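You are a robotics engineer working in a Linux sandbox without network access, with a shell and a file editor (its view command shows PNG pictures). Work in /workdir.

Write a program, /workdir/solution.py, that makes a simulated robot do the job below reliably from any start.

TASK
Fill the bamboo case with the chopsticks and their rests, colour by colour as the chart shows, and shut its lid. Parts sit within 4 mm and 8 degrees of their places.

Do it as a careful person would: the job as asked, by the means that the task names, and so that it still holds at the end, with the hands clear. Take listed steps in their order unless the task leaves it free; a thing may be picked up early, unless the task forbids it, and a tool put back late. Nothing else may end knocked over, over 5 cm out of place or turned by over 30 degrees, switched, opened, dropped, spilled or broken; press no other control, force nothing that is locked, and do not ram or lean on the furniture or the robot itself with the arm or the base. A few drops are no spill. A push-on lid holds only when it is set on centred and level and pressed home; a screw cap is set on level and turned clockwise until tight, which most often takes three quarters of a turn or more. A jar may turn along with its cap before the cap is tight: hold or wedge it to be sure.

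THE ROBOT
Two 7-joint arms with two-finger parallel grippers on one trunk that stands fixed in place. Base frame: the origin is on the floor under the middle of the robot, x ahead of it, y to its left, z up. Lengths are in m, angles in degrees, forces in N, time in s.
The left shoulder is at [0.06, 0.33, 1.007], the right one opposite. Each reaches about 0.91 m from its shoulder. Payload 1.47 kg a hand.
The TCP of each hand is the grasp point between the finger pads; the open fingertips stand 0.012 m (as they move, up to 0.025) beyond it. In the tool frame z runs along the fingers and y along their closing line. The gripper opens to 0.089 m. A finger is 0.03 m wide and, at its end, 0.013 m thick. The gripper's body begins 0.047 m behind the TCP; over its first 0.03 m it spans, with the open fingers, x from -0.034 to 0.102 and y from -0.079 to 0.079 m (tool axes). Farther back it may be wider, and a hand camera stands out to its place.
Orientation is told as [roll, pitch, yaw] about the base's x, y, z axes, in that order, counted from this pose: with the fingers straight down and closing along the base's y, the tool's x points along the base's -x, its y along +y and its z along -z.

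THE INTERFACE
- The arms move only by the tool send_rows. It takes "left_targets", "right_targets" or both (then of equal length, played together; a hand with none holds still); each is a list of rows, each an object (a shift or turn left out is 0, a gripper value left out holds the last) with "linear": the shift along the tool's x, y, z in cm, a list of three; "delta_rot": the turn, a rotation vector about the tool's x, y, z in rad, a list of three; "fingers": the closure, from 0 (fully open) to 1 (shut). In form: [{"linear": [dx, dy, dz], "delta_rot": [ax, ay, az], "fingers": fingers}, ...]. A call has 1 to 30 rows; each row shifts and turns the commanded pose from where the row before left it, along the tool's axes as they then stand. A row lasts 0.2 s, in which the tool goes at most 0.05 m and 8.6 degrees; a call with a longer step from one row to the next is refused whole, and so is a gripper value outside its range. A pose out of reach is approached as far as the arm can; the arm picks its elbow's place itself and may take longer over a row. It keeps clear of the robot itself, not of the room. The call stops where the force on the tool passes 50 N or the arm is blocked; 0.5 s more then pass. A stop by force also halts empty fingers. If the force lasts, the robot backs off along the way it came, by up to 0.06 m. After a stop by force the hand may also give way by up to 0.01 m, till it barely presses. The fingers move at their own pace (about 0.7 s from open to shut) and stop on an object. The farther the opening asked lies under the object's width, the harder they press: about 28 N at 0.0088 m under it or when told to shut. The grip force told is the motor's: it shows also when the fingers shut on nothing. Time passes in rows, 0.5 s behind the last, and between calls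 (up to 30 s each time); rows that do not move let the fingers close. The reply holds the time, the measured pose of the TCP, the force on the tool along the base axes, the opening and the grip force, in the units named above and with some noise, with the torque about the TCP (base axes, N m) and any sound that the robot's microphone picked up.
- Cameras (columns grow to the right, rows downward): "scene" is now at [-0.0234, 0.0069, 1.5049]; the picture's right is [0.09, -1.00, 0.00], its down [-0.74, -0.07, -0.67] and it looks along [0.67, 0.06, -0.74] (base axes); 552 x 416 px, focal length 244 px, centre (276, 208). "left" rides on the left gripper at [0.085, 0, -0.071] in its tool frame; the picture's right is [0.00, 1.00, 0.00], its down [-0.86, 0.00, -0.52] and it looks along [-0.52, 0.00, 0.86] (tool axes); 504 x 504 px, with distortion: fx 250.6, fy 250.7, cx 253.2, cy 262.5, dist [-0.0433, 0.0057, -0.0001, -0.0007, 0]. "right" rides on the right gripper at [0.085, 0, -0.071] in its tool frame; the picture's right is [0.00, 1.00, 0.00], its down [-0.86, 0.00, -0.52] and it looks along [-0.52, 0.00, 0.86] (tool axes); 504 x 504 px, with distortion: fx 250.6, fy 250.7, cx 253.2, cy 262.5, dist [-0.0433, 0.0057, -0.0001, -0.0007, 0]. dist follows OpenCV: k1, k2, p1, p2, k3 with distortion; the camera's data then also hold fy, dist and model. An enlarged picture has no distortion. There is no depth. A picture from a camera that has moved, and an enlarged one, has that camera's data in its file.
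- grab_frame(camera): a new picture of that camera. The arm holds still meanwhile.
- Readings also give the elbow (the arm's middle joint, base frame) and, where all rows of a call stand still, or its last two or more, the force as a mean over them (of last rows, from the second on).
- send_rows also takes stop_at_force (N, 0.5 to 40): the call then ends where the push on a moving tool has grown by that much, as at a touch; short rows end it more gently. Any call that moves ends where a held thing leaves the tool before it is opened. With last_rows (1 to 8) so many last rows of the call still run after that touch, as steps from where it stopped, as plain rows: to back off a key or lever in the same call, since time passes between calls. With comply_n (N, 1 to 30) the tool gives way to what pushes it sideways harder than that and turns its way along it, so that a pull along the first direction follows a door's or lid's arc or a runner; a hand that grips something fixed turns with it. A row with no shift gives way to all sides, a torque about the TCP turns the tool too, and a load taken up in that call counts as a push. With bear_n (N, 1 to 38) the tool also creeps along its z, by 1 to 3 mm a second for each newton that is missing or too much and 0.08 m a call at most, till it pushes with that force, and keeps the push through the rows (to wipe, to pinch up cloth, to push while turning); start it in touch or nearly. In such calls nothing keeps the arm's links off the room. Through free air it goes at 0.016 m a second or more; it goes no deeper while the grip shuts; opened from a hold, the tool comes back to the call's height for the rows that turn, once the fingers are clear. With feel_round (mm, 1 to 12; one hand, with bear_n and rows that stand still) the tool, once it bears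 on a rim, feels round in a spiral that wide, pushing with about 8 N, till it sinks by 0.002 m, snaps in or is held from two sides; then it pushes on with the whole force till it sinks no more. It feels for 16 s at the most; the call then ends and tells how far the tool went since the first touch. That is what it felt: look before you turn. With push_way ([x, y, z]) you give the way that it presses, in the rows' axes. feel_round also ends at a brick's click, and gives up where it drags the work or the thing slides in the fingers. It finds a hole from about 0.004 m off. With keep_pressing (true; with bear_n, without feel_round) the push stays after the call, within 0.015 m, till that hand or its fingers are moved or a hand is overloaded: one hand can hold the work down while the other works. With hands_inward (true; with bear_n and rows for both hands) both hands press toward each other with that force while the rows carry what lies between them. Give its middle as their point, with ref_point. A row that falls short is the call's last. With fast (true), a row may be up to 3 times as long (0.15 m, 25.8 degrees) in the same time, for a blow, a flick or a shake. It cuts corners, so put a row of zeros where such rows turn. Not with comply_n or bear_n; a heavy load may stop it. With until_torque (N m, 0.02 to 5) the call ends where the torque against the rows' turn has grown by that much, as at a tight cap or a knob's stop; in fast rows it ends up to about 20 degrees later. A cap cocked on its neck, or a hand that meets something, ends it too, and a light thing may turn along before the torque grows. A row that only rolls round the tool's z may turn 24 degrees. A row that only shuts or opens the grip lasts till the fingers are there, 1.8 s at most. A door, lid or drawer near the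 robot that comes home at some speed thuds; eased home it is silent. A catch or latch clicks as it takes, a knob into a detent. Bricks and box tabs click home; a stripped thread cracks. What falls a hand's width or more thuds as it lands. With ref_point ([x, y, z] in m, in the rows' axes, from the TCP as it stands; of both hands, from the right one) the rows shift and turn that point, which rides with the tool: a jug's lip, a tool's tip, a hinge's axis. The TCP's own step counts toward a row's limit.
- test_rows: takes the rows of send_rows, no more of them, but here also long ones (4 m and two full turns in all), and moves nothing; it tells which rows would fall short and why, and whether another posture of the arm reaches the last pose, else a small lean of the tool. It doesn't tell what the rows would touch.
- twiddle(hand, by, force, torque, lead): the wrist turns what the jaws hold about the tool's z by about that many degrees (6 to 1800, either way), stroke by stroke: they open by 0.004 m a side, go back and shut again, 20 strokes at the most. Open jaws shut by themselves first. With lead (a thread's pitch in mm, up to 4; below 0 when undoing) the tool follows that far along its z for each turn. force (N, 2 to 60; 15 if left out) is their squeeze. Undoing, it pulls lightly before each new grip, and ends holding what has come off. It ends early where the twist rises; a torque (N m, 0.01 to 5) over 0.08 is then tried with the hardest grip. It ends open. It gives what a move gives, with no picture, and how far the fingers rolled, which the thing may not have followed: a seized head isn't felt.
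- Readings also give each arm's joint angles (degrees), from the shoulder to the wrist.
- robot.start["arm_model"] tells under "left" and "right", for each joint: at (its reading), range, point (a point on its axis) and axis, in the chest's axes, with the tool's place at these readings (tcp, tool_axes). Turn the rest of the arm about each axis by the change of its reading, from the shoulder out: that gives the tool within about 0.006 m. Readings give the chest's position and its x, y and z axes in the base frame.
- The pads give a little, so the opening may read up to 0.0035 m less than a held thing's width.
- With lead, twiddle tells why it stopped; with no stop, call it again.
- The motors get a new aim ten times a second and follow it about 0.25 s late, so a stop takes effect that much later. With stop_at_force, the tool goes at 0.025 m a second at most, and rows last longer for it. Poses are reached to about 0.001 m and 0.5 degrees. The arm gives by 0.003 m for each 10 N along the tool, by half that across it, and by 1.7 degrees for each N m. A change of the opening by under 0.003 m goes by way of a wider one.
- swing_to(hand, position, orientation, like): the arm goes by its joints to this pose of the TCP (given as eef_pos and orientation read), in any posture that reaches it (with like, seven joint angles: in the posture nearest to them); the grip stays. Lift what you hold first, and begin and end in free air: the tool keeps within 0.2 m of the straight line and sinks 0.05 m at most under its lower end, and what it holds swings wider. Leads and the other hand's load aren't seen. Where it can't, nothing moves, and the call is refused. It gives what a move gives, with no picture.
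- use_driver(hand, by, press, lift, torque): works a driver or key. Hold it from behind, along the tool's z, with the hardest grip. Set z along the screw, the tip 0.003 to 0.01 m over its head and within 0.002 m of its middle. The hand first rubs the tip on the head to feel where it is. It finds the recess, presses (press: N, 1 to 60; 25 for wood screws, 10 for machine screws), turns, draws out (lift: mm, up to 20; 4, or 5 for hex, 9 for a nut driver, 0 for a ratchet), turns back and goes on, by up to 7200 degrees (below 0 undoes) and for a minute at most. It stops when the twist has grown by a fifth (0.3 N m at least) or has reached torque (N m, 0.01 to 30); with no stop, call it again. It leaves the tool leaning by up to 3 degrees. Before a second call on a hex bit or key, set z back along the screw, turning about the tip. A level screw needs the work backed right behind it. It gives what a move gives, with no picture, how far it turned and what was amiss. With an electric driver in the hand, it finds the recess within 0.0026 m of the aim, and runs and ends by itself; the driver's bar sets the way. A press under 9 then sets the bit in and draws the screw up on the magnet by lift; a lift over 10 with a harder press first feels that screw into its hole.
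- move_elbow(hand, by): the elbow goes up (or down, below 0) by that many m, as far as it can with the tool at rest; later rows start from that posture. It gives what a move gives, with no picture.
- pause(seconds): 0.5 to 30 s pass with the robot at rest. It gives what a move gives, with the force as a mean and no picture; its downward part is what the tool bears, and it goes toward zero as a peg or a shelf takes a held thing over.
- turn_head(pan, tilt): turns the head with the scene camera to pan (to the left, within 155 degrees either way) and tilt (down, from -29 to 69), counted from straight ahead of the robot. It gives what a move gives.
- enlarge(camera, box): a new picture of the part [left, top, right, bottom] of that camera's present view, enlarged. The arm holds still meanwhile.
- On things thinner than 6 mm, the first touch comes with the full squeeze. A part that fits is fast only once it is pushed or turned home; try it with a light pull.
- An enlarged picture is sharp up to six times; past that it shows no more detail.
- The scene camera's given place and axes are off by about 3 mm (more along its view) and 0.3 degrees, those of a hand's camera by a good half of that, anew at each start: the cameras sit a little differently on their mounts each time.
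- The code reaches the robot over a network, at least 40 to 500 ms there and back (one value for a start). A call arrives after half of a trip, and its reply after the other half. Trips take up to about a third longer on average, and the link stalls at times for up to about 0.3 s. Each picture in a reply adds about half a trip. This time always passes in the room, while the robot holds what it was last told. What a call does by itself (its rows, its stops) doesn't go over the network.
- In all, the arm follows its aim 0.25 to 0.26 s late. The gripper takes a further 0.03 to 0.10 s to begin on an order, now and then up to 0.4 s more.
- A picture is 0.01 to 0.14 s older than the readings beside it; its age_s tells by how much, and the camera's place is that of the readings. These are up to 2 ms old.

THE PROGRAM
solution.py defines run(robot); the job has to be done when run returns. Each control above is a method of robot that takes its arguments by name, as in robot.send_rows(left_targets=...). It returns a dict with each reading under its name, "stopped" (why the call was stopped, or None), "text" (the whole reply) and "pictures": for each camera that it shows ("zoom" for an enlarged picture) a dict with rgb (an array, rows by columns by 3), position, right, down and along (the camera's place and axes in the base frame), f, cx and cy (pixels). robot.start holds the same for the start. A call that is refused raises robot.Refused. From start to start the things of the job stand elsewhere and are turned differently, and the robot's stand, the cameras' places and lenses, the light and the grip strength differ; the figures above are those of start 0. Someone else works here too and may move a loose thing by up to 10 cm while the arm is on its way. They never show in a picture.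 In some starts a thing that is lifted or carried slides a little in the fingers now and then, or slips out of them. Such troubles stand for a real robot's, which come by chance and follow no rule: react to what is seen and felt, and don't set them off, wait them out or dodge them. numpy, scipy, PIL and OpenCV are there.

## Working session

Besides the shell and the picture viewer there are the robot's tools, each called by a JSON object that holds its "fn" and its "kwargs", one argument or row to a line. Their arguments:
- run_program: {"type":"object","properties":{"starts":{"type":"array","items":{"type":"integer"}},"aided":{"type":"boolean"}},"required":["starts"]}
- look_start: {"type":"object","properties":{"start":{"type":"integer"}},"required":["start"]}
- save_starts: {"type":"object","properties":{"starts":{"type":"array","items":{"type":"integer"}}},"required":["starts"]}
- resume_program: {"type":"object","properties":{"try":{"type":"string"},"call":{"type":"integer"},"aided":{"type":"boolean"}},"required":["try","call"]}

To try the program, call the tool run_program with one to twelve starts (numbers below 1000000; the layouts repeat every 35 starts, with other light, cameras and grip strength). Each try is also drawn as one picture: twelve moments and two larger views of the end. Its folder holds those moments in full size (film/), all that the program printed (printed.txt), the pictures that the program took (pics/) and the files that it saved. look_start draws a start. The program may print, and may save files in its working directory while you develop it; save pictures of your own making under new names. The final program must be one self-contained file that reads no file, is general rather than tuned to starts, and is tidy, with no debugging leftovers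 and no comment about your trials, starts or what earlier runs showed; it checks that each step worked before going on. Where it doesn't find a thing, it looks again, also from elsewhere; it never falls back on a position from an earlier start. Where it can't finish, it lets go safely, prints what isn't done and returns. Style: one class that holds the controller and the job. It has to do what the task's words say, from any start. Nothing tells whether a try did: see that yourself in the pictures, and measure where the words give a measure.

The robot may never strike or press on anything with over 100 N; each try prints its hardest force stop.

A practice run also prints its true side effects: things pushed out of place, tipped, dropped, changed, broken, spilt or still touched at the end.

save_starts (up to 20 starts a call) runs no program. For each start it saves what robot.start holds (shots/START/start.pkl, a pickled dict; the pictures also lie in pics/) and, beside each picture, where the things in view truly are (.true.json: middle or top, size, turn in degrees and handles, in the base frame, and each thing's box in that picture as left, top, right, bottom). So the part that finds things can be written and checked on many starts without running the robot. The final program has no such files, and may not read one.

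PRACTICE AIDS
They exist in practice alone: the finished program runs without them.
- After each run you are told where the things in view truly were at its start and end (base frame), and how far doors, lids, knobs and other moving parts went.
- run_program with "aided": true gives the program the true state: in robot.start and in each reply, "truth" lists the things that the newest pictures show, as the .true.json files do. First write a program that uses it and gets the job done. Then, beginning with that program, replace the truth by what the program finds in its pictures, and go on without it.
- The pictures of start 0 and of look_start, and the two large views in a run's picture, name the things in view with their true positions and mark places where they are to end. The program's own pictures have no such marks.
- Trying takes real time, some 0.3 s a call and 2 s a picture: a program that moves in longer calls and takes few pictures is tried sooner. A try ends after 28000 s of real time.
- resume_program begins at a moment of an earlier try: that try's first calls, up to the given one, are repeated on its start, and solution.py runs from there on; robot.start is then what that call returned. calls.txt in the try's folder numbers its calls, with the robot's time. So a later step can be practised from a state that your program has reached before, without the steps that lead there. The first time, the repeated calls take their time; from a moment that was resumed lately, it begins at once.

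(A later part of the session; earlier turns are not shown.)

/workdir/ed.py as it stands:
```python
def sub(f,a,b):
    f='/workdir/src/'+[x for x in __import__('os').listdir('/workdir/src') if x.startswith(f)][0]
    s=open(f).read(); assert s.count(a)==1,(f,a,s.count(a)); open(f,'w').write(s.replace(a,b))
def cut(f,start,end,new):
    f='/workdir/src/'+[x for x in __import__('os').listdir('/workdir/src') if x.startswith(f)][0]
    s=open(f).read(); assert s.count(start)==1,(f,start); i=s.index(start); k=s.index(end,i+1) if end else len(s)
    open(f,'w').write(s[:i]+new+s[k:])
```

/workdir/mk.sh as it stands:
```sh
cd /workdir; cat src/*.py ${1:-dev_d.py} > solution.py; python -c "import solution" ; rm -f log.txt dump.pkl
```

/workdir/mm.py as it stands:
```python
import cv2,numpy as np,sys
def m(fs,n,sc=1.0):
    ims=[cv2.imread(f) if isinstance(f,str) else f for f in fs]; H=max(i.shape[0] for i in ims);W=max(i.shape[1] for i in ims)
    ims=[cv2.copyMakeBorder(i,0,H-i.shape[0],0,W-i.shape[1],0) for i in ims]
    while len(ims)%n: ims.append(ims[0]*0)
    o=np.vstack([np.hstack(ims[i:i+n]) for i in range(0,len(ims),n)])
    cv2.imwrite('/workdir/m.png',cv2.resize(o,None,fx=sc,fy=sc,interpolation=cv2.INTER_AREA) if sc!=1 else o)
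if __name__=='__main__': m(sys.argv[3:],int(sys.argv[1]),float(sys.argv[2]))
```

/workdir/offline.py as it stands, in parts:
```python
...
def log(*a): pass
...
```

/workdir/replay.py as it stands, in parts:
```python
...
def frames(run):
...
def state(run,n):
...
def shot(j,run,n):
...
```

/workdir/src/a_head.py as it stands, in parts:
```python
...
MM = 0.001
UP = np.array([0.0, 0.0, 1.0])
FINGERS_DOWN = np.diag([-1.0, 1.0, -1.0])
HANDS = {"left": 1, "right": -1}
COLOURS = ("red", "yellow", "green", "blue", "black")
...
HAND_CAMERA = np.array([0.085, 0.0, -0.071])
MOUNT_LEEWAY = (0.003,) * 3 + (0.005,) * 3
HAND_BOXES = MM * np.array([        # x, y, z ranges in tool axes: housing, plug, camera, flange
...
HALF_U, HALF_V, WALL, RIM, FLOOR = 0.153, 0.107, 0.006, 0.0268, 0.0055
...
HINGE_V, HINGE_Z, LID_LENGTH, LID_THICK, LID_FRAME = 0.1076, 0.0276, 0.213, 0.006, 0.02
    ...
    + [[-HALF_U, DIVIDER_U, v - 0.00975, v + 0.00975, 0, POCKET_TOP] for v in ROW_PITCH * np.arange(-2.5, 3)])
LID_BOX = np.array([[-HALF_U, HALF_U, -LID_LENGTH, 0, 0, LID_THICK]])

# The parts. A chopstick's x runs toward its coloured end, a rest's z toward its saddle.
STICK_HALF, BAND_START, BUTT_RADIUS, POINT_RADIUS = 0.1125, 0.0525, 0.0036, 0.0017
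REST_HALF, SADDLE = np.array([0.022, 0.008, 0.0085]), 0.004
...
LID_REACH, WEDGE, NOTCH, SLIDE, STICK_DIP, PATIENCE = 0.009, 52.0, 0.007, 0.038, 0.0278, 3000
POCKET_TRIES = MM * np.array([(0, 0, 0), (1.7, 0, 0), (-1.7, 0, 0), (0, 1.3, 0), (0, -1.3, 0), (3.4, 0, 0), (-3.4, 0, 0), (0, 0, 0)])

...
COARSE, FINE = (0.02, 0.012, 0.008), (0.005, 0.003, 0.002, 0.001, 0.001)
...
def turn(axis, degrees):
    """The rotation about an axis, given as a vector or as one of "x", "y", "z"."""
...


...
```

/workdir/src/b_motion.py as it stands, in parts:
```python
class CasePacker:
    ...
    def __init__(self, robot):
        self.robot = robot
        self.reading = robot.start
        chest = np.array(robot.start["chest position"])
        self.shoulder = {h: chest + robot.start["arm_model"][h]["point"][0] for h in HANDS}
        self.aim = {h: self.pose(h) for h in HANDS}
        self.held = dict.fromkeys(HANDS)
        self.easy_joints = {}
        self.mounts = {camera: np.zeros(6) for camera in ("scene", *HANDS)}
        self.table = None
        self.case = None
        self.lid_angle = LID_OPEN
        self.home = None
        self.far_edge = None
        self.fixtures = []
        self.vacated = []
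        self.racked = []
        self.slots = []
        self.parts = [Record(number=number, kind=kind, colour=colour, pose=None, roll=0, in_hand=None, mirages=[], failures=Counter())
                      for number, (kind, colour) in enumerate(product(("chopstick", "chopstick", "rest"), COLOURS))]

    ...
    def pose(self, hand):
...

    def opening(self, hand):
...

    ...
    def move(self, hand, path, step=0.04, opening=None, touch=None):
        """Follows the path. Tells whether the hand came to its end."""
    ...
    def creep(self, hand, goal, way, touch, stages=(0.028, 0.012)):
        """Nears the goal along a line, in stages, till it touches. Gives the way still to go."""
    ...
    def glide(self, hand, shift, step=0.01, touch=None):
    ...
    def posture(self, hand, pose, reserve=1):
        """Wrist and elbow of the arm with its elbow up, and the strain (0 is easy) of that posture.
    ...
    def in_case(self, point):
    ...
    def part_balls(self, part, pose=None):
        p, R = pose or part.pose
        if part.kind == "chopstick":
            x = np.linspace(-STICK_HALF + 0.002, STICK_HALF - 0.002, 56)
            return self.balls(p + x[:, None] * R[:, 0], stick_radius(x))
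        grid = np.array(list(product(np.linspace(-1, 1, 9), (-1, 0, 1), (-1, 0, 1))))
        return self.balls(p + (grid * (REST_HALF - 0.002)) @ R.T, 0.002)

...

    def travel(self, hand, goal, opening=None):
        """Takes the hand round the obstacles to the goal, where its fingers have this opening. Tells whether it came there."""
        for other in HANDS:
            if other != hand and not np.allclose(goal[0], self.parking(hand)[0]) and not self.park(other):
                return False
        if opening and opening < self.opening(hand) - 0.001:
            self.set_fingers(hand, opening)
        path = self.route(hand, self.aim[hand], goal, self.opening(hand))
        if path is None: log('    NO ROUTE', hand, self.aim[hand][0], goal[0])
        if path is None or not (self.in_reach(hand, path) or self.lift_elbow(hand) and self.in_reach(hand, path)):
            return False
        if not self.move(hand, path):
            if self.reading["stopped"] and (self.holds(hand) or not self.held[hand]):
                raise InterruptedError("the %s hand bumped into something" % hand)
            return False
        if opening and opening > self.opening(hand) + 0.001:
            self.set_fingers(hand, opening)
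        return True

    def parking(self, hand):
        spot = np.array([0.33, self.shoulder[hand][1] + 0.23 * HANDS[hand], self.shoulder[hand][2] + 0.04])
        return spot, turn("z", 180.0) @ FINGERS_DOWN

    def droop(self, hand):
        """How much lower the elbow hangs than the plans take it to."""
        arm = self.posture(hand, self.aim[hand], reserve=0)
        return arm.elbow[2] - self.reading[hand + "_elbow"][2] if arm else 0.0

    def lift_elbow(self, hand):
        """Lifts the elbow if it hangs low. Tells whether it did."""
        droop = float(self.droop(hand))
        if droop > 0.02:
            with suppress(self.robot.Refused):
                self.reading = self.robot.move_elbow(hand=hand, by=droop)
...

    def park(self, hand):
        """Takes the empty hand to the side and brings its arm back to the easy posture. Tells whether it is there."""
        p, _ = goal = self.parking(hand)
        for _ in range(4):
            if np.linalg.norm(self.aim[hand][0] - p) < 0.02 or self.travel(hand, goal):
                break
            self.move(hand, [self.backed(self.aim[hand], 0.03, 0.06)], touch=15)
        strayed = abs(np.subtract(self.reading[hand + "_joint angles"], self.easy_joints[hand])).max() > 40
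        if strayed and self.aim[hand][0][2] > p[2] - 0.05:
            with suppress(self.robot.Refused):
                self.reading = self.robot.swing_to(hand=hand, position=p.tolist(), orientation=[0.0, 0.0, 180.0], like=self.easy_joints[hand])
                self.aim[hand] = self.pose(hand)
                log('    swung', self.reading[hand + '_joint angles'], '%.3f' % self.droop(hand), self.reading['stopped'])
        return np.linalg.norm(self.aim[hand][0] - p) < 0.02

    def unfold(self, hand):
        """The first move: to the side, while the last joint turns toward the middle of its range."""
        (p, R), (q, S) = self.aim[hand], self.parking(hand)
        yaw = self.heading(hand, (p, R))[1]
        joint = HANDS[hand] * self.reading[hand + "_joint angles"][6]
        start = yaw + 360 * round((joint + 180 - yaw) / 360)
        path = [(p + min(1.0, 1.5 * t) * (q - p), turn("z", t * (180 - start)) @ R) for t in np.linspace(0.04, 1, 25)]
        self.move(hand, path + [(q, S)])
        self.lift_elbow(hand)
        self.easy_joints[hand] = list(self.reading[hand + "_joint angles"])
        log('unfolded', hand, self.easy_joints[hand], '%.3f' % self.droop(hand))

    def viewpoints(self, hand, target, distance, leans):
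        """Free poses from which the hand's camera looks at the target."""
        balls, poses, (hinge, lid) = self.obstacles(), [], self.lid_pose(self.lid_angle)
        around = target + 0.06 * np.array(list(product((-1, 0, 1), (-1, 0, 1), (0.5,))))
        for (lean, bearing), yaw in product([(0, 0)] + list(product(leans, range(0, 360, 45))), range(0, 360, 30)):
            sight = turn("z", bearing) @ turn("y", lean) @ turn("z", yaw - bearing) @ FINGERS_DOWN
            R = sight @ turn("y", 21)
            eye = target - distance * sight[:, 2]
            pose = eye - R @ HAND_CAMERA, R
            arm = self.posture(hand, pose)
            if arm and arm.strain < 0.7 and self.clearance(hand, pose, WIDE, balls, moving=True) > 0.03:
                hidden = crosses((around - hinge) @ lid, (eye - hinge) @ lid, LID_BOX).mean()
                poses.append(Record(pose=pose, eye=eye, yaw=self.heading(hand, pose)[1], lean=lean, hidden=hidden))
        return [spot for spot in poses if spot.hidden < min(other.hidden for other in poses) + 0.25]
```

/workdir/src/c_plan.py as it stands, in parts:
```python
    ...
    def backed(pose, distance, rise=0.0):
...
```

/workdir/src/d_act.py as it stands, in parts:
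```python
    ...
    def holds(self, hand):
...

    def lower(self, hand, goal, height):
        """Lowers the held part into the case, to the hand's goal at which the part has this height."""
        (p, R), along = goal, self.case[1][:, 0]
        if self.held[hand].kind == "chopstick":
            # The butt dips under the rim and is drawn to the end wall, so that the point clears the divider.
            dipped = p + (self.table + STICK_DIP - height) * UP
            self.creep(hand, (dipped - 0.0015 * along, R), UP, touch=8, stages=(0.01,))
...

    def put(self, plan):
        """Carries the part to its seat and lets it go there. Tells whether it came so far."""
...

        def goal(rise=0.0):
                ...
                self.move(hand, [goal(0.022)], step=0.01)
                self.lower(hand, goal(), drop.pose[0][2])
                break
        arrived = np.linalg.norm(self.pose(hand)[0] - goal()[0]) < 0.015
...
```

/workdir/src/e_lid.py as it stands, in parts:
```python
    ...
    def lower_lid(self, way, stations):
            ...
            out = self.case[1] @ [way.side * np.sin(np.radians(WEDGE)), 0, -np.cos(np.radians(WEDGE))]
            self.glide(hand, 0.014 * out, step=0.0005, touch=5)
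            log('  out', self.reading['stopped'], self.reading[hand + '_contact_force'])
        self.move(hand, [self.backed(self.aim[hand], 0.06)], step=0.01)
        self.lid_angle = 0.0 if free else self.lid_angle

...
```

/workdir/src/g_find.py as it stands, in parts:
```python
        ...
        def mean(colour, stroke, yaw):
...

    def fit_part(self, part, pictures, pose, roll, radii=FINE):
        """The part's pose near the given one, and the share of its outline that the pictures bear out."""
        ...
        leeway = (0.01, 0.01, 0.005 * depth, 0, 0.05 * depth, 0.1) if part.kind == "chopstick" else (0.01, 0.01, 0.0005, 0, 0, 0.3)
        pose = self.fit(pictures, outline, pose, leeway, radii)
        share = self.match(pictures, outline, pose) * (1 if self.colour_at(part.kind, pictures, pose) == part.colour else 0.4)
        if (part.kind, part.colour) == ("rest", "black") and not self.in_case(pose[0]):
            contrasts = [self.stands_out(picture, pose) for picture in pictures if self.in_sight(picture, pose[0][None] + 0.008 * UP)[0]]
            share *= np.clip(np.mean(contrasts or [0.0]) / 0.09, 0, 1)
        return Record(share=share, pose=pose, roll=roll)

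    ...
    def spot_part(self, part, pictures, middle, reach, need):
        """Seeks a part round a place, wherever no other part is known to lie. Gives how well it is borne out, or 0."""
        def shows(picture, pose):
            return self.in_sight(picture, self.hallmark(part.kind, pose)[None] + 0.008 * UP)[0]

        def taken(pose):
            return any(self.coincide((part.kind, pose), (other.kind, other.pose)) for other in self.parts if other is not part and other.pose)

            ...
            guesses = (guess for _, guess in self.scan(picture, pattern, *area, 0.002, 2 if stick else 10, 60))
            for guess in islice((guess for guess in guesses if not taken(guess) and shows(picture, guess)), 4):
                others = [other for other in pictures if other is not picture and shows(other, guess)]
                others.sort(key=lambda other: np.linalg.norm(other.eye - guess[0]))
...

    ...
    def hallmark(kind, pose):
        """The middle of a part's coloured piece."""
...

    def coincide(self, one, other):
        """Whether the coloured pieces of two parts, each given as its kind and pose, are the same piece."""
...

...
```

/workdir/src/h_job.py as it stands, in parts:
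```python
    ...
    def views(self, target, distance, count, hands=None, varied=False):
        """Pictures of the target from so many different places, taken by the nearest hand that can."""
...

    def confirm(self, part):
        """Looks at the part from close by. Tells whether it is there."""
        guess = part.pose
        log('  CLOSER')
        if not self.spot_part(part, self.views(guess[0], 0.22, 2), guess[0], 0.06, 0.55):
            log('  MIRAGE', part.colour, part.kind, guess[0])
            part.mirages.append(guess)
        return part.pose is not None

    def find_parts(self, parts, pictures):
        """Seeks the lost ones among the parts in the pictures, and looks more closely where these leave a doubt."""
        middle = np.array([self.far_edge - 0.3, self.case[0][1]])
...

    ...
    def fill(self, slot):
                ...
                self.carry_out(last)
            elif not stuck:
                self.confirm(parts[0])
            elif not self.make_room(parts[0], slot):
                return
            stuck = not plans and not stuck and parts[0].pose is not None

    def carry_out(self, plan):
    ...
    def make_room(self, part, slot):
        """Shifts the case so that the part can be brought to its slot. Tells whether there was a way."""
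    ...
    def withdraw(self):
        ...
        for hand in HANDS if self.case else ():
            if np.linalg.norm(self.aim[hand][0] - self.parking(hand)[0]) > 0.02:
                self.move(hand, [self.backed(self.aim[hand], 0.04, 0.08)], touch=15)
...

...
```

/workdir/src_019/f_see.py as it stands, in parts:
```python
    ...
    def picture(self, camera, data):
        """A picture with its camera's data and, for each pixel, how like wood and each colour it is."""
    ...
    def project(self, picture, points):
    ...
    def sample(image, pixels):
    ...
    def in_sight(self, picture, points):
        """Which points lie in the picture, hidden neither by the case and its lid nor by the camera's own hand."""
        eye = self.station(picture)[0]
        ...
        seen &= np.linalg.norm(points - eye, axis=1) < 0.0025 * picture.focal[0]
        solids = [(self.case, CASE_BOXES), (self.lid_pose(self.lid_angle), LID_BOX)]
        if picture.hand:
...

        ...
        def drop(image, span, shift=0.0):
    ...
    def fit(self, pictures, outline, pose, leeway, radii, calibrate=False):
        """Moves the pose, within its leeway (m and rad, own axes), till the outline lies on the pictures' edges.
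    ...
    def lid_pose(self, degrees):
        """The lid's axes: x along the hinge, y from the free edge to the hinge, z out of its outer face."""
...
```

```bash
cd /workdir; python - <<'E'
from replay import *
import offline
ims=[]
for s,ns in ((1055,[62]),(1084,[76,77])):
    run='021_start%d'%s; j=state(run,ns[0]); P=[shot(j,run,n) for n in ns]
    part=[p for p in j.parts if p.colour=='blue' and p.kind=='chopstick' and not j.in_case(p.pose[0])][0]
    print(s,[ (j.in_sight(p,j.part_balls(part)[:,:3]+0.004*UP).mean().round(2), j.in_sight(p,j.hallmark('chopstick',part.pose)[None]+0.008*UP)) for p in P], j.fit_part(part,P,part.pose,0).share)
    ims+=[p.rgb.astype(np.uint8)[:,:,::-1] for p in P]
cv2.imwrite('m.png',np.hstack(ims))
E
grep -v '^      ' runs/021_start1052/log.txt | awk '/^green rest/{f=1} /^blue chop/{f=0} /^black rest/{f=1} /inspect/{f=0} f' | cut -c1-170
```

```text
1055 [(np.float64(0.0), array([False]))] 0.0
1084 [(np.float64(0.0), array([False])), (np.float64(0.0), array([False]))] 0.0
green rest 0.000 right cost 3.0 (0, 0.0) pitch 20 rolls 0 -4 direct clock 416.5 871 droop 0.001
    examine green rest 1.00 1.00 0 [-1.2 -1.   0.3] [-0.  -0.  -0.7] TRUE-est [ 1.6  0.6 -0.9] yaw -0.2 tilt 0 z [0.74, 0.757]
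    creep [-0.1  0.8 -0.5] [-0.3, 0.9, -0.5] False
    gripped 0.0166 of 0.0160 [-0.5, 0.0, 0.3]
    lifted 0.0166 [0.7, 0.5, 0.2]
    case [-0.1  0.1  0. ] 0.03 0.97
    creep [-0.3 -0.9  6.6] [-0.4, -1.0, -0.3] True
    creep [ 0.5 -0.1  2.4] [-1.2, 0.1, 0.1] True
    creep [0.1 0.2 7.7] [-0.5, 0.6, 0.1] True
    creep [0.1 0.6 7.5] [0.4, 0.6, 0.0] True
    creep [-0.3 -1.5  6.1] [-0.4, 0.0, -0.8] True
    creep [0.  0.8 2.6] [0.6, -0.3, 1.3] True
    creep [-0.2 -1.4  7.6] [-1.7, -3.2, 0.5] True
    creep [0.6 0.8 6.4] [-0.1, -0.6, 0.0] True
    case [-0.9  0.6  0. ] 0.06 0.52
    REGAIN CASE
    case [-2.   0.1  0. ] 0.21 0.93
    lid 120.0 0.87
    case [-0.1 -0.3  0. ] 0.03 0.96
    lid 120.0 0.88
  SEATED
black rest -0.076 left cost 1.1 (0, 0.0) pitch 10 rolls 0 0 direct clock 672.8 1232 droop 0.003
    examine black rest 0.75 0.79 0 [ 1.   0.5 -1.2] [0.  0.  2.8] TRUE-est [-1.9 -0.3  0.2] yaw -2.3 tilt 0 z [0.74, 0.757]
    creep [-0.1 -0.4  0.8] [-0.1, 0.6, -0.2] False
    gripped 0.0162 of 0.0160 [0.0, 0.3, 0.4]
    lifted 0.0162 [0.0, -0.1, 0.1]
    case [0.6 0.3 0. ] 0.02 0.85
    creep [0. 0. 6.] [0.1, -0.4, 1.6] True
    creep [-0.9 -0.8  4.1] [0.5, -0.3, 0.1] True
    creep [1.  0.7 6.1] [0.0, -0.4, -0.1] True
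    creep [-0.2 -1.   3.9] [0.2, -0.4, 0.1] True
    creep [-0.1 -0.8  4.3] [0.9, -0.6, 0.2] True
    creep [0.4 0.2 3.6] [-0.4, 0.6, 0.2] True
    creep [-0.6 -0.3  6.2] [0.3, 0.0, 0.8] True
    creep [0.4 0.4 6.2] [0.3, 0.3, 0.7] True
    case [-0.1  0.7 -0. ] 0.01 0.84
    examine black rest 0.78 0.79 0 [-1.7  0.3  3.7] [-0.   0.  -0.7] TRUE-est [-1.2 -0.1 -1.4] yaw 0.9 tilt 7 z [0.745, 0.767]
black rest -0.076 left cost 2.5 (180, 0.0) pitch 10 rolls 0 0 direct clock 722.2 1312 droop 0.015
    swung [-6.4, -27.8, -27.2, 126.9, -12.6, 78.6, -28.4] 0.008 None
    case [-0.2 -0.1  0. ] 0.01 0.79
    examine black rest 0.81 0.68 0 [-0.8 -0.8 -0.4] [0.  0.  2.5] TRUE-est [-0.4  0.7 -0.9] yaw -1.6 tilt 7 z [0.745, 0.767]
    creep [ 0.8 -0.7 -0.7] [-1.1, 1.6, 0.3] False
    gripped 0.0164 of 0.0160 [0.1, 0.1, 0.8]
    lifted 0.0164 [-0.7, 0.6, 0.0]
    case [-0.1 -0.   0. ] 0.00 1.00
    creep [ 0.6 -0.3  3.3] [-0.5, 0.3, -0.2] True
    creep [0.8 0.3 3.1] [-0.1, 0.0, 0.2] True
    creep [-0.   0.1  3.2] [0.1, -0.2, 0.5] True
    creep [ 0.6 -0.4  8.1] [-0.4, 0.4, -0.5] True
    creep [0.5 0.2 3.3] [0.6, 0.4, -0.1] True
    creep [-0.6 -0.4  8. ] [-0.2, -0.6, -0.3] True
    creep [-0.6  0.5  3.3] [-0.1, 0.7, 1.0] True
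    creep [0.3 0.5 3.3] [-1.2, 0.2, 0.5] True
    case [-0.  -0.2  0. ] 0.08 0.82
    examine black rest 0.91 0.85 0 [-0.4  0.6 -0.3] [-0.   0.  -0.5] TRUE-est [ 0.6 -0.6 -0.4] yaw 0.1 tilt 0 z [0.745, 0.762]
  SEATED
    case [-0.1 -0.7  0. ] 0.02 0.91
```

View /workdir/m.png

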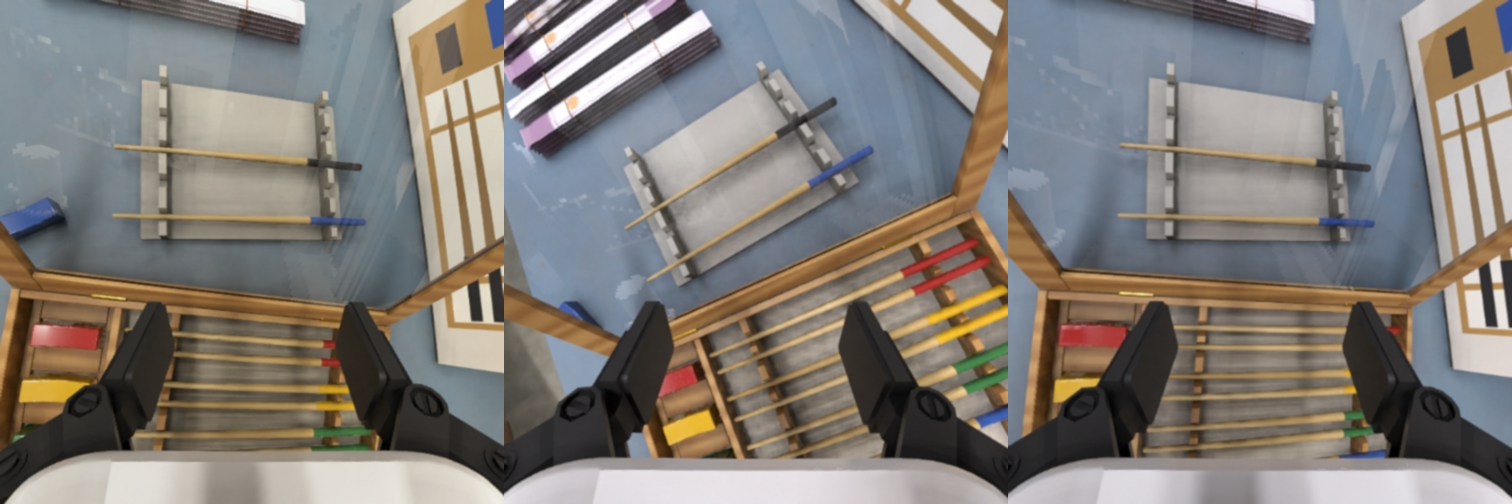

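```bash
cd /workdir; cat > /tmp/e2.py <<'E'
import sys; sys.path.insert(0,'/workdir')
from ed import *
sub('a','''LID_BOX = np.array([[-HALF_U, HALF_U, -LID_LENGTH, 0, 0, LID_THICK]])
''','''LID_BOX = np.array([[-HALF_U, HALF_U, -LID_LENGTH, 0, 0, LID_THICK]])
LID_BARS = np.array([[u, u + LID_FRAME, -LID_LENGTH, 0, 0, LID_THICK] for u in (-HALF_U, HALF_U - LID_FRAME)]
                    + [[-HALF_U, HALF_U, y - LID_FRAME, y, 0, LID_THICK] for y in (0, LID_FRAME - LID_LENGTH)])
''')
sub('f','(self.lid_pose(self.lid_angle), LID_BOX)]','(self.lid_pose(self.lid_angle), LID_BARS)]')
sub('f',"hidden neither by the case and its lid nor by the camera's own hand","hidden neither by the case and its lid's frame nor by the camera's own hand")
sub('a',"(3.4, 0, 0), (-3.4, 0, 0), (0, 0, 0)])","(3.4, 0, 0), (-3.4, 0, 0)])")
cut('d','    def lower(self','    def put(self','''    def lower_stick(self, hand, goal, height):
        """Dips the butt under the rim and draws it to the end wall, so that the point clears the divider."""
        (p, R), along = goal, self.case[1][:, 0]
        dipped = p + (self.table + STICK_DIP - height) * UP
        self.creep(hand, (dipped - 0.0015 * along, R), UP, touch=8, stages=(0.01,))
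        self.move(hand, [(dipped + 0.0017 * along, R), (p + 0.0008 * along, R)], step=0.002, touch=8)
        log('    lowered', np.round(1000 * (self.pose(hand)[0] - p) @ self.case[1], 1), self.reading[hand + '_contact_force'], bool(self.reading['stopped']))

    def lower_rest(self, hand, goal):
        """Feels round for the pocket. A rest that has slid in the fingers is in it where it goes clearly deepest."""
        def feel(offset):
            if shorts:
                self.glide(hand, 0.006 * UP)
            return self.creep(hand, (goal[0] + self.case[1] @ offset, goal[1]), UP, touch=3, stages=(0.012,))

        shorts = []
        for offset in POCKET_TRIES:
            shorts.append(feel(offset))
            if shorts[-1] < 0.002 or not self.holds(hand):
                return
            if np.ptp(shorts) > 0.003:
                break
        best = np.flatnonzero(np.array(shorts) < min(shorts) + 0.001)[0]
        if best < len(shorts) - 1:
            feel(POCKET_TRIES[best])

''')
sub('d','''                self.lower(hand, goal(), drop.pose[0][2])
''','''                if part.kind == "chopstick":
                    self.lower_stick(hand, goal(), drop.pose[0][2])
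                else:
                    self.lower_rest(hand, goal())
''')
# ---- along the stick
sub('g','''    def fit_part(self''','''    def band_shift(self, part, pictures, pose):
        """How far along the stick's line its coloured band lies from where this pose has it."""
        p, R = pose
        xs = np.arange(-0.05, 0.181, MM)
        points = p + xs[:, None] * R[:, 0] + np.array([-0.0015, 0, 0.0015])[:, None, None] * R[:, 1]
        seen = np.array([self.in_sight(picture, points[1] + 0.004 * UP) for picture in pictures])
        likeness = np.array([self.sample(picture.like[part.colour], self.project(picture, points)).max(0) for picture in pictures])
        on_band = seen & (xs > BAND_START) & (xs < STICK_HALF)
        level = max(np.percentile(likeness[on_band], 70), 0.08) if on_band.any() else np.inf
        votes = (((likeness / level).clip(0, 1) - 0.45) * seen).sum(0)
        shifts = np.arange(-0.05, 0.051, MM)
        at = xs - shifts[:, None]
        pattern = np.select([at < BAND_START - 0.03, at < BAND_START, at < STICK_HALF, at < STICK_HALF + 0.01], [0, -1, 1, -0.5])
        return shifts[(pattern @ votes - 20 * abs(shifts)).argmax()]

    def fit_part(self''')
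sub('g','''        pose = self.fit(pictures, outline, pose, leeway, radii)
        share''','''        pose = self.fit(pictures, outline, pose, leeway, radii)
        shift = self.band_shift(part, pictures, pose) if part.kind == "chopstick" else 0.0
        if abs(shift) > 0.0035:
            pose = self.fit(pictures, outline, (pose[0] + shift * pose[1][:, 0], pose[1]), leeway, FINE)
        share''')
# ---- confirm
cut('h','    def confirm','    def find_parts','''    def confirm(self, part):
        """Looks at the part from close by. Tells whether it is there, or can't be seen from there."""
        guess, mark = part.pose, self.hallmark(part.kind, part.pose)
        log('  CLOSER')
        pictures = [picture for picture in self.views(mark, 0.22, 2) if self.shows(picture, part.kind, guess)]
        if pictures and not self.spot_part(part, pictures, guess[0], 0.06, 0.55):
            log('  MIRAGE', part.colour, part.kind, guess[0])
            part.mirages.append(guess)
        return part.pose is not None

''')
sub('g','''        def shows(picture, pose):
            return self.in_sight(picture, self.hallmark(part.kind, pose)[None] + 0.008 * UP)[0]

''','')
sub('g','not taken(guess) and shows(picture, guess)','not taken(guess) and self.shows(picture, part.kind, guess)')
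sub('g','other is not picture and shows(other, guess)','other is not picture and self.shows(other, part.kind, guess)')
sub('g','if self.in_sight(picture, pose[0][None] + 0.008 * UP)[0]]','if self.shows(picture, part.kind, pose)]')
sub('g','''    def coincide(self''','''    def shows(self, picture, kind, pose):
        return self.in_sight(picture, self.hallmark(kind, pose)[None] + 0.008 * UP)[0]

    def coincide(self''')
sub('h','''            elif not stuck:
                self.confirm(parts[0])
            elif not self.make_room(parts[0], slot):
                return
            stuck = not plans and not stuck and parts[0].pose is not None
''','''            elif not stuck:
                self.confirm(parts[0])
            elif not self.make_room(parts[0], slot):
                return
            stuck = not plans
''')
# ---- ready posture
sub('a','MOUNT_LEEWAY =','PARKED_JOINTS, READY_JOINTS = [-40, -25, 0, 127, 0, 77, -40], [-17, 18, 0, 80, 0, 82, -17]\nMOUNT_LEEWAY =')
sub('b','        self.easy_joints = {}\n','') if 0 else 0
sub('a','        self.easy_joints = {}\n','')
cut('b','    def travel(self','        if opening and opening < self','''    def travel(self, hand, goal, opening=None):
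        """Takes the hand round the obstacles to the goal, where its fingers have this opening. Tells whether it came there."""
        if not np.allclose(goal[0], self.parking(hand)[0]):
            if not all(self.park(other) for other in HANDS if other != hand):
                return False
            if self.is_parked(hand):
                self.swing(hand, self.shoulder[hand] + [0.5, 0.15 * HANDS[hand], 0.07], READY_JOINTS)
''')
cut('b','    def parking(self','    def droop','''    def parking(self, hand):
        return self.shoulder[hand] + [0.27, 0.23 * HANDS[hand], 0.04], turn("z", 180.0) @ FINGERS_DOWN

    def is_parked(self, hand):
        return np.linalg.norm(self.aim[hand][0] - self.parking(hand)[0]) < 0.02

    def swing(self, hand, position, joints):
        """A move by the joints, high over the table, that leaves the arm in a known posture."""
        with suppress(self.robot.Refused):
            self.reading = self.robot.swing_to(hand=hand, position=position.tolist(), orientation=[0.0, 0.0, 180.0], like=joints)
            self.aim[hand] = self.pose(hand)
            log('    swung', self.reading[hand + '_joint angles'], '%.3f' % self.droop(hand), self.reading['stopped'])

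''')
cut('b','    def park(self','    def unfold','''    def park(self, hand):
        """Takes the empty hand to the side and brings its arm back to the easy posture. Tells whether it is there."""
        p, _ = goal = self.parking(hand)
        for _ in range(4):
            if self.is_parked(hand) or self.travel(hand, goal):
                break
            self.move(hand, [self.backed(self.aim[hand], 0.03, 0.06)], touch=15)
        strayed = abs(np.subtract(self.reading[hand + "_joint angles"], PARKED_JOINTS)).max() > 45
        if (strayed or not self.is_parked(hand)) and self.aim[hand][0][2] > p[2] - 0.02:
            self.swing(hand, p, PARKED_JOINTS)
        return self.is_parked(hand)

''')
cut('b','        self.lift_elbow(hand)\n        self.easy','    def viewpoints','''        self.lift_elbow(hand)
        log('unfolded', hand, self.reading[hand + "_joint angles"], '%.3f' % self.droop(hand))

''')
sub('h','if np.linalg.norm(self.aim[hand][0] - self.parking(hand)[0]) > 0.02:','if not self.is_parked(hand):')
# ---- lid: keep close to the rim on the way out
sub('e','''            self.glide(hand, 0.014 * out, step=0.0005, touch=5)
            log('  out', self.reading['stopped'], self.reading[hand + '_contact_force'])
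''','''            end = self.aim[hand][0] + 0.014 * out
            for _ in range(4):
                done = self.glide(hand, (end - self.aim[hand][0]) @ out * out, step=0.0005, touch=3)
                log('  out', done, self.reading[hand + '_contact_force'])
                if done:
                    break
                self.move(hand, [self.backed(self.aim[hand], 0.001)])
''')
E
python /tmp/e2.py && sh mk.sh; cat > t13.py <<'E'
from replay import *
# band_shift from wrong starts, on every close view of a stick
for s in sys.argv[1:]:
    run='021_start'+s; F=frames(run); E={c:[] for c in COLOURS}; rng=np.random.default_rng(0)
    for n in range(12,len(F)-1):
        a,b=F[n],F[n+1]
        if not(a['file'] and b['file']) or a['camera']!=b['camera'] or any(p[4] for p in a['parts']+b['parts']) or b['hand'][1]>0.02 or a['hand'][1]>0.02: continue
        j=state(run,n); h=b['hand'][0]; tip=h[0]+0.075*h[1][:,2]
        ts=[t for t in b['things'] if t['name'].endswith(' chopstick') and t in a['things']]
        if not ts: continue
        t=min(ts,key=lambda t:abs((np.array(t['centre'])-tip)@turn('z',t['yaw'])[:,1])+0.1*np.linalg.norm(np.array(t['centre'])-tip))
        if np.linalg.norm(np.array(t['centre'])-tip)>0.06: continue
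        part=[p for p in j.parts if p.kind=='chopstick' and p.colour==t['name'].split()[0]][0]; P=[shot(j,run,n+1),shot(j,run,n)]
        R=turn('z',t['yaw']); c=np.array(t['centre']); part.pose=(c,R)
        for d in (0,rng.uniform(-0.03,0.03)):
            r=j.fit_part(part,P,(c+d*R[:,0],R),0,(0.007,)+FINE); E[part.colour].append(round(1000*(r.pose[0]-c)@R[:,0]))
    print(s,{c:(len(v),[e for e in v if abs(e)>2]) for c,v in E.items()},flush=True)
E
(python t13.py 1050 1051 1052 1056 > o1.txt 2>&1 &); python t13.py 1053 1061 1063 1069 > o2.txt 2>&1; sleep 5; cat o1.txt o2.txt
```

```text
1050 {'red': (10, []), 'yellow': (4, []), 'green': (6, []), 'blue': (4, []), 'black': (4, [])}
1051 {'red': (8, []), 'yellow': (8, []), 'green': (6, []), 'blue': (4, []), 'black': (8, [])}
1052 {'red': (6, []), 'yellow': (8, []), 'green': (4, []), 'blue': (4, []), 'black': (6, [])}
1056 {'red': (4, []), 'yellow': (4, []), 'green': (4, []), 'blue': (6, []), 'black': (6, [])}
1053 {'red': (28, []), 'yellow': (42, []), 'green': (6, []), 'blue': (6, []), 'black': (10, [])}
1061 {'red': (10, []), 'yellow': (8, []), 'green': (8, []), 'blue': (4, []), 'black': (6, [])}
1063 {'red': (6, []), 'yellow': (8, [4]), 'green': (6, []), 'blue': (4, []), 'black': (6, [])}
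1069 {'red': (4, []), 'yellow': (6, []), 'green': (4, []), 'blue': (6, []), 'black': (8, [])}Traceback (most recent call last):
  File "/tmp/e2.py", line 104, in <module>
    sub('a','        self.easy_joints = {}\n','')
    ~~~^^^^^^^^^^^^^^^^^^^^^^^^^^^^^^^^^^^^^^^^^^
  File "/workdir/ed.py", line 3, in sub
    s=open(f).read(); assert s.count(a)==1,(f,a,s.count(a)); open(f,'w').write(s.replace(a,b))
                             ^^^^^^^^^^^^^
AssertionError: ('/workdir/src/a_head.py', '        self.easy_joints = {}\n', 0)
```

```bash
cd /workdir && cat /tmp/e2.py && wc -l src/*.py && cat ed.py mk.sh
```

```text
import sys; sys.path.insert(0,'/workdir')
from ed import *
sub('a','''LID_BOX = np.array([[-HALF_U, HALF_U, -LID_LENGTH, 0, 0, LID_THICK]])
''','''LID_BOX = np.array([[-HALF_U, HALF_U, -LID_LENGTH, 0, 0, LID_THICK]])
LID_BARS = np.array([[u, u + LID_FRAME, -LID_LENGTH, 0, 0, LID_THICK] for u in (-HALF_U, HALF_U - LID_FRAME)]
                    + [[-HALF_U, HALF_U, y - LID_FRAME, y, 0, LID_THICK] for y in (0, LID_FRAME - LID_LENGTH)])
''')
sub('f','(self.lid_pose(self.lid_angle), LID_BOX)]','(self.lid_pose(self.lid_angle), LID_BARS)]')
sub('f',"hidden neither by the case and its lid nor by the camera's own hand","hidden neither by the case and its lid's frame nor by the camera's own hand")
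sub('a',"(3.4, 0, 0), (-3.4, 0, 0), (0, 0, 0)])","(3.4, 0, 0), (-3.4, 0, 0)])")
cut('d','    def lower(self','    def put(self','''    def lower_stick(self, hand, goal, height):
        """Dips the butt under the rim and draws it to the end wall, so that the point clears the divider."""
        (p, R), along = goal, self.case[1][:, 0]
        dipped = p + (self.table + STICK_DIP - height) * UP
        self.creep(hand, (dipped - 0.0015 * along, R), UP, touch=8, stages=(0.01,))
        self.move(hand, [(dipped + 0.0017 * along, R), (p + 0.0008 * along, R)], step=0.002, touch=8)
        log('    lowered', np.round(1000 * (self.pose(hand)[0] - p) @ self.case[1], 1), self.reading[hand + '_contact_force'], bool(self.reading['stopped']))

    def lower_rest(self, hand, goal):
        """Feels round for the pocket. A rest that has slid in the fingers is in it where it goes clearly deepest."""
        def feel(offset):
            if shorts:
                self.glide(hand, 0.006 * UP)
            return self.creep(hand, (goal[0] + self.case[1] @ offset, goal[1]), UP, touch=3, stages=(0.012,))

        shorts = []
        for offset in POCKET_TRIES:
            shorts.append(feel(offset))
            if shorts[-1] < 0.002 or not self.holds(hand):
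                return
            if np.ptp(shorts) > 0.003:
                break
        best = np.flatnonzero(np.array(shorts) < min(shorts) + 0.001)[0]
        if best < len(shorts) - 1:
            feel(POCKET_TRIES[best])

''')
sub('d','''                self.lower(hand, goal(), drop.pose[0][2])
''','''                if part.kind == "chopstick":
                    self.lower_stick(hand, goal(), drop.pose[0][2])
                else:
                    self.lower_rest(hand, goal())
''')
# ---- along the stick
sub('g','''    def fit_part(self''','''    def band_shift(self, part, pictures, pose):
        """How far along the stick's line its coloured band lies from where this pose has it."""
        p, R = pose
        xs = np.arange(-0.05, 0.181, MM)
        points = p + xs[:, None] * R[:, 0] + np.array([-0.0015, 0, 0.0015])[:, None, None] * R[:, 1]
        seen = np.array([self.in_sight(picture, points[1] + 0.004 * UP) for picture in pictures])
        likeness = np.array([self.sample(picture.like[part.colour], self.project(picture, points)).max(0) for picture in pictures])
        on_band = seen & (xs > BAND_START) & (xs < STICK_HALF)
        level = max(np.percentile(likeness[on_band], 70), 0.08) if on_band.any() else np.inf
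        votes = (((likeness / level).clip(0, 1) - 0.45) * seen).sum(0)
        shifts = np.arange(-0.05, 0.051, MM)
        at = xs - shifts[:, None]
        pattern = np.select([at < BAND_START - 0.03, at < BAND_START, at < STICK_HALF, at < STICK_HALF + 0.01], [0, -1, 1, -0.5])
        return shifts[(pattern @ votes - 20 * abs(shifts)).argmax()]

    def fit_part(self''')
sub('g','''        pose = self.fit(pictures, outline, pose, leeway, radii)
        share''','''        pose = self.fit(pictures, outline, pose, leeway, radii)
        shift = self.band_shift(part, pictures, pose) if part.kind == "chopstick" else 0.0
        if abs(shift) > 0.0035:
            pose = self.fit(pictures, outline, (pose[0] + shift * pose[1][:, 0], pose[1]), leeway, FINE)
        share''')
# ---- confirm
cut('h','    def confirm','    def find_parts','''    def confirm(self, part):
        """Looks at the part from close by. Tells whether it is there, or can't be seen from there."""
        guess, mark = part.pose, self.hallmark(part.kind, part.pose)
        log('  CLOSER')
        pictures = [picture for picture in self.views(mark, 0.22, 2) if self.shows(picture, part.kind, guess)]
        if pictures and not self.spot_part(part, pictures, guess[0], 0.06, 0.55):
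            log('  MIRAGE', part.colour, part.kind, guess[0])
            part.mirages.append(guess)
        return part.pose is not None

''')
sub('g','''        def shows(picture, pose):
            return self.in_sight(picture, self.hallmark(part.kind, pose)[None] + 0.008 * UP)[0]

''','')
sub('g','not taken(guess) and shows(picture, guess)','not taken(guess) and self.shows(picture, part.kind, guess)')
sub('g','other is not picture and shows(other, guess)','other is not picture and self.shows(other, part.kind, guess)')
sub('g','if self.in_sight(picture, pose[0][None] + 0.008 * UP)[0]]','if self.shows(picture, part.kind, pose)]')
sub('g','''    def coincide(self''','''    def shows(self, picture, kind, pose):
        return self.in_sight(picture, self.hallmark(kind, pose)[None] + 0.008 * UP)[0]

    def coincide(self''')
sub('h','''            elif not stuck:
                self.confirm(parts[0])
            elif not self.make_room(parts[0], slot):
                return
            stuck = not plans and not stuck and parts[0].pose is not None
''','''            elif not stuck:
                self.confirm(parts[0])
            elif not self.make_room(parts[0], slot):
                return
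            stuck = not plans
''')
# ---- ready posture
sub('a','MOUNT_LEEWAY =','PARKED_JOINTS, READY_JOINTS = [-40, -25, 0, 127, 0, 77, -40], [-17, 18, 0, 80, 0, 82, -17]\nMOUNT_LEEWAY =')
sub('b','        self.easy_joints = {}\n','') if 0 else 0
sub('a','        self.easy_joints = {}\n','')
cut('b','    def travel(self','        if opening and opening < self','''    def travel(self, hand, goal, opening=None):
        """Takes the hand round the obstacles to the goal, where its fingers have this opening. Tells whether it came there."""
        if not np.allclose(goal[0], self.parking(hand)[0]):
            if not all(self.park(other) for other in HANDS if other != hand):
                return False
            if self.is_parked(hand):
                self.swing(hand, self.shoulder[hand] + [0.5, 0.15 * HANDS[hand], 0.07], READY_JOINTS)
''')
cut('b','    def parking(self','    def droop','''    def parking(self, hand):
        return self.shoulder[hand] + [0.27, 0.23 * HANDS[hand], 0.04], turn("z", 180.0) @ FINGERS_DOWN

    def is_parked(self, hand):
        return np.linalg.norm(self.aim[hand][0] - self.parking(hand)[0]) < 0.02

    def swing(self, hand, position, joints):
        """A move by the joints, high over the table, that leaves the arm in a known posture."""
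        with suppress(self.robot.Refused):
            self.reading = self.robot.swing_to(hand=hand, position=position.tolist(), orientation=[0.0, 0.0, 180.0], like=joints)
            self.aim[hand] = self.pose(hand)
            log('    swung', self.reading[hand + '_joint angles'], '%.3f' % self.droop(hand), self.reading['stopped'])

''')
cut('b','    def park(self','    def unfold','''    def park(self, hand):
        """Takes the empty hand to the side and brings its arm back to the easy posture. Tells whether it is there."""
        p, _ = goal = self.parking(hand)
        for _ in range(4):
            if self.is_parked(hand) or self.travel(hand, goal):
                break
            self.move(hand, [self.backed(self.aim[hand], 0.03, 0.06)], touch=15)
        strayed = abs(np.subtract(self.reading[hand + "_joint angles"], PARKED_JOINTS)).max() > 45
        if (strayed or not self.is_parked(hand)) and self.aim[hand][0][2] > p[2] - 0.02:
            self.swing(hand, p, PARKED_JOINTS)
        return self.is_parked(hand)

''')
cut('b','        self.lift_elbow(hand)\n        self.easy','    def viewpoints','''        self.lift_elbow(hand)
        log('unfolded', hand, self.reading[hand + "_joint angles"], '%.3f' % self.droop(hand))

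''')
sub('h','if np.linalg.norm(self.aim[hand][0] - self.parking(hand)[0]) > 0.02:','if not self.is_parked(hand):')
# ---- lid: keep close to the rim on the way out
sub('e','''            self.glide(hand, 0.014 * out, step=0.0005, touch=5)
            log('  out', self.reading['stopped'], self.reading[hand + '_contact_force'])
''','''            end = self.aim[hand][0] + 0.014 * out
            for _ in range(4):
                done = self.glide(hand, (end - self.aim[hand][0]) @ out * out, step=0.0005, touch=3)
                log('  out', done, self.reading[hand + '_contact_force'])
                if done:
                    break
                self.move(hand, [self.backed(self.aim[hand], 0.001)])
''')
  127 src/a_head.py
  377 src/b_motion.py
  179 src/c_plan.py
  197 src/d_act.py
   93 src/e_lid.py
  235 src/f_see.py
  209 src/g_find.py
  275 src/h_job.py
 1692 total
def sub(f,a,b):
    f='/workdir/src/'+[x for x in __import__('os').listdir('/workdir/src') if x.startswith(f)][0]
    s=open(f).read(); assert s.count(a)==1,(f,a,s.count(a)); open(f,'w').write(s.replace(a,b))
def cut(f,start,end,new):
    f='/workdir/src/'+[x for x in __import__('os').listdir('/workdir/src') if x.startswith(f)][0]
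    s=open(f).read(); assert s.count(start)==1,(f,start); i=s.index(start); k=s.index(end,i+1) if end else len(s)
    open(f,'w').write(s[:i]+new+s[k:])
cd /workdir; cat src/*.py ${1:-dev_d.py} > solution.py; python -c "import solution" ; rm -f log.txt dump.pkl
```

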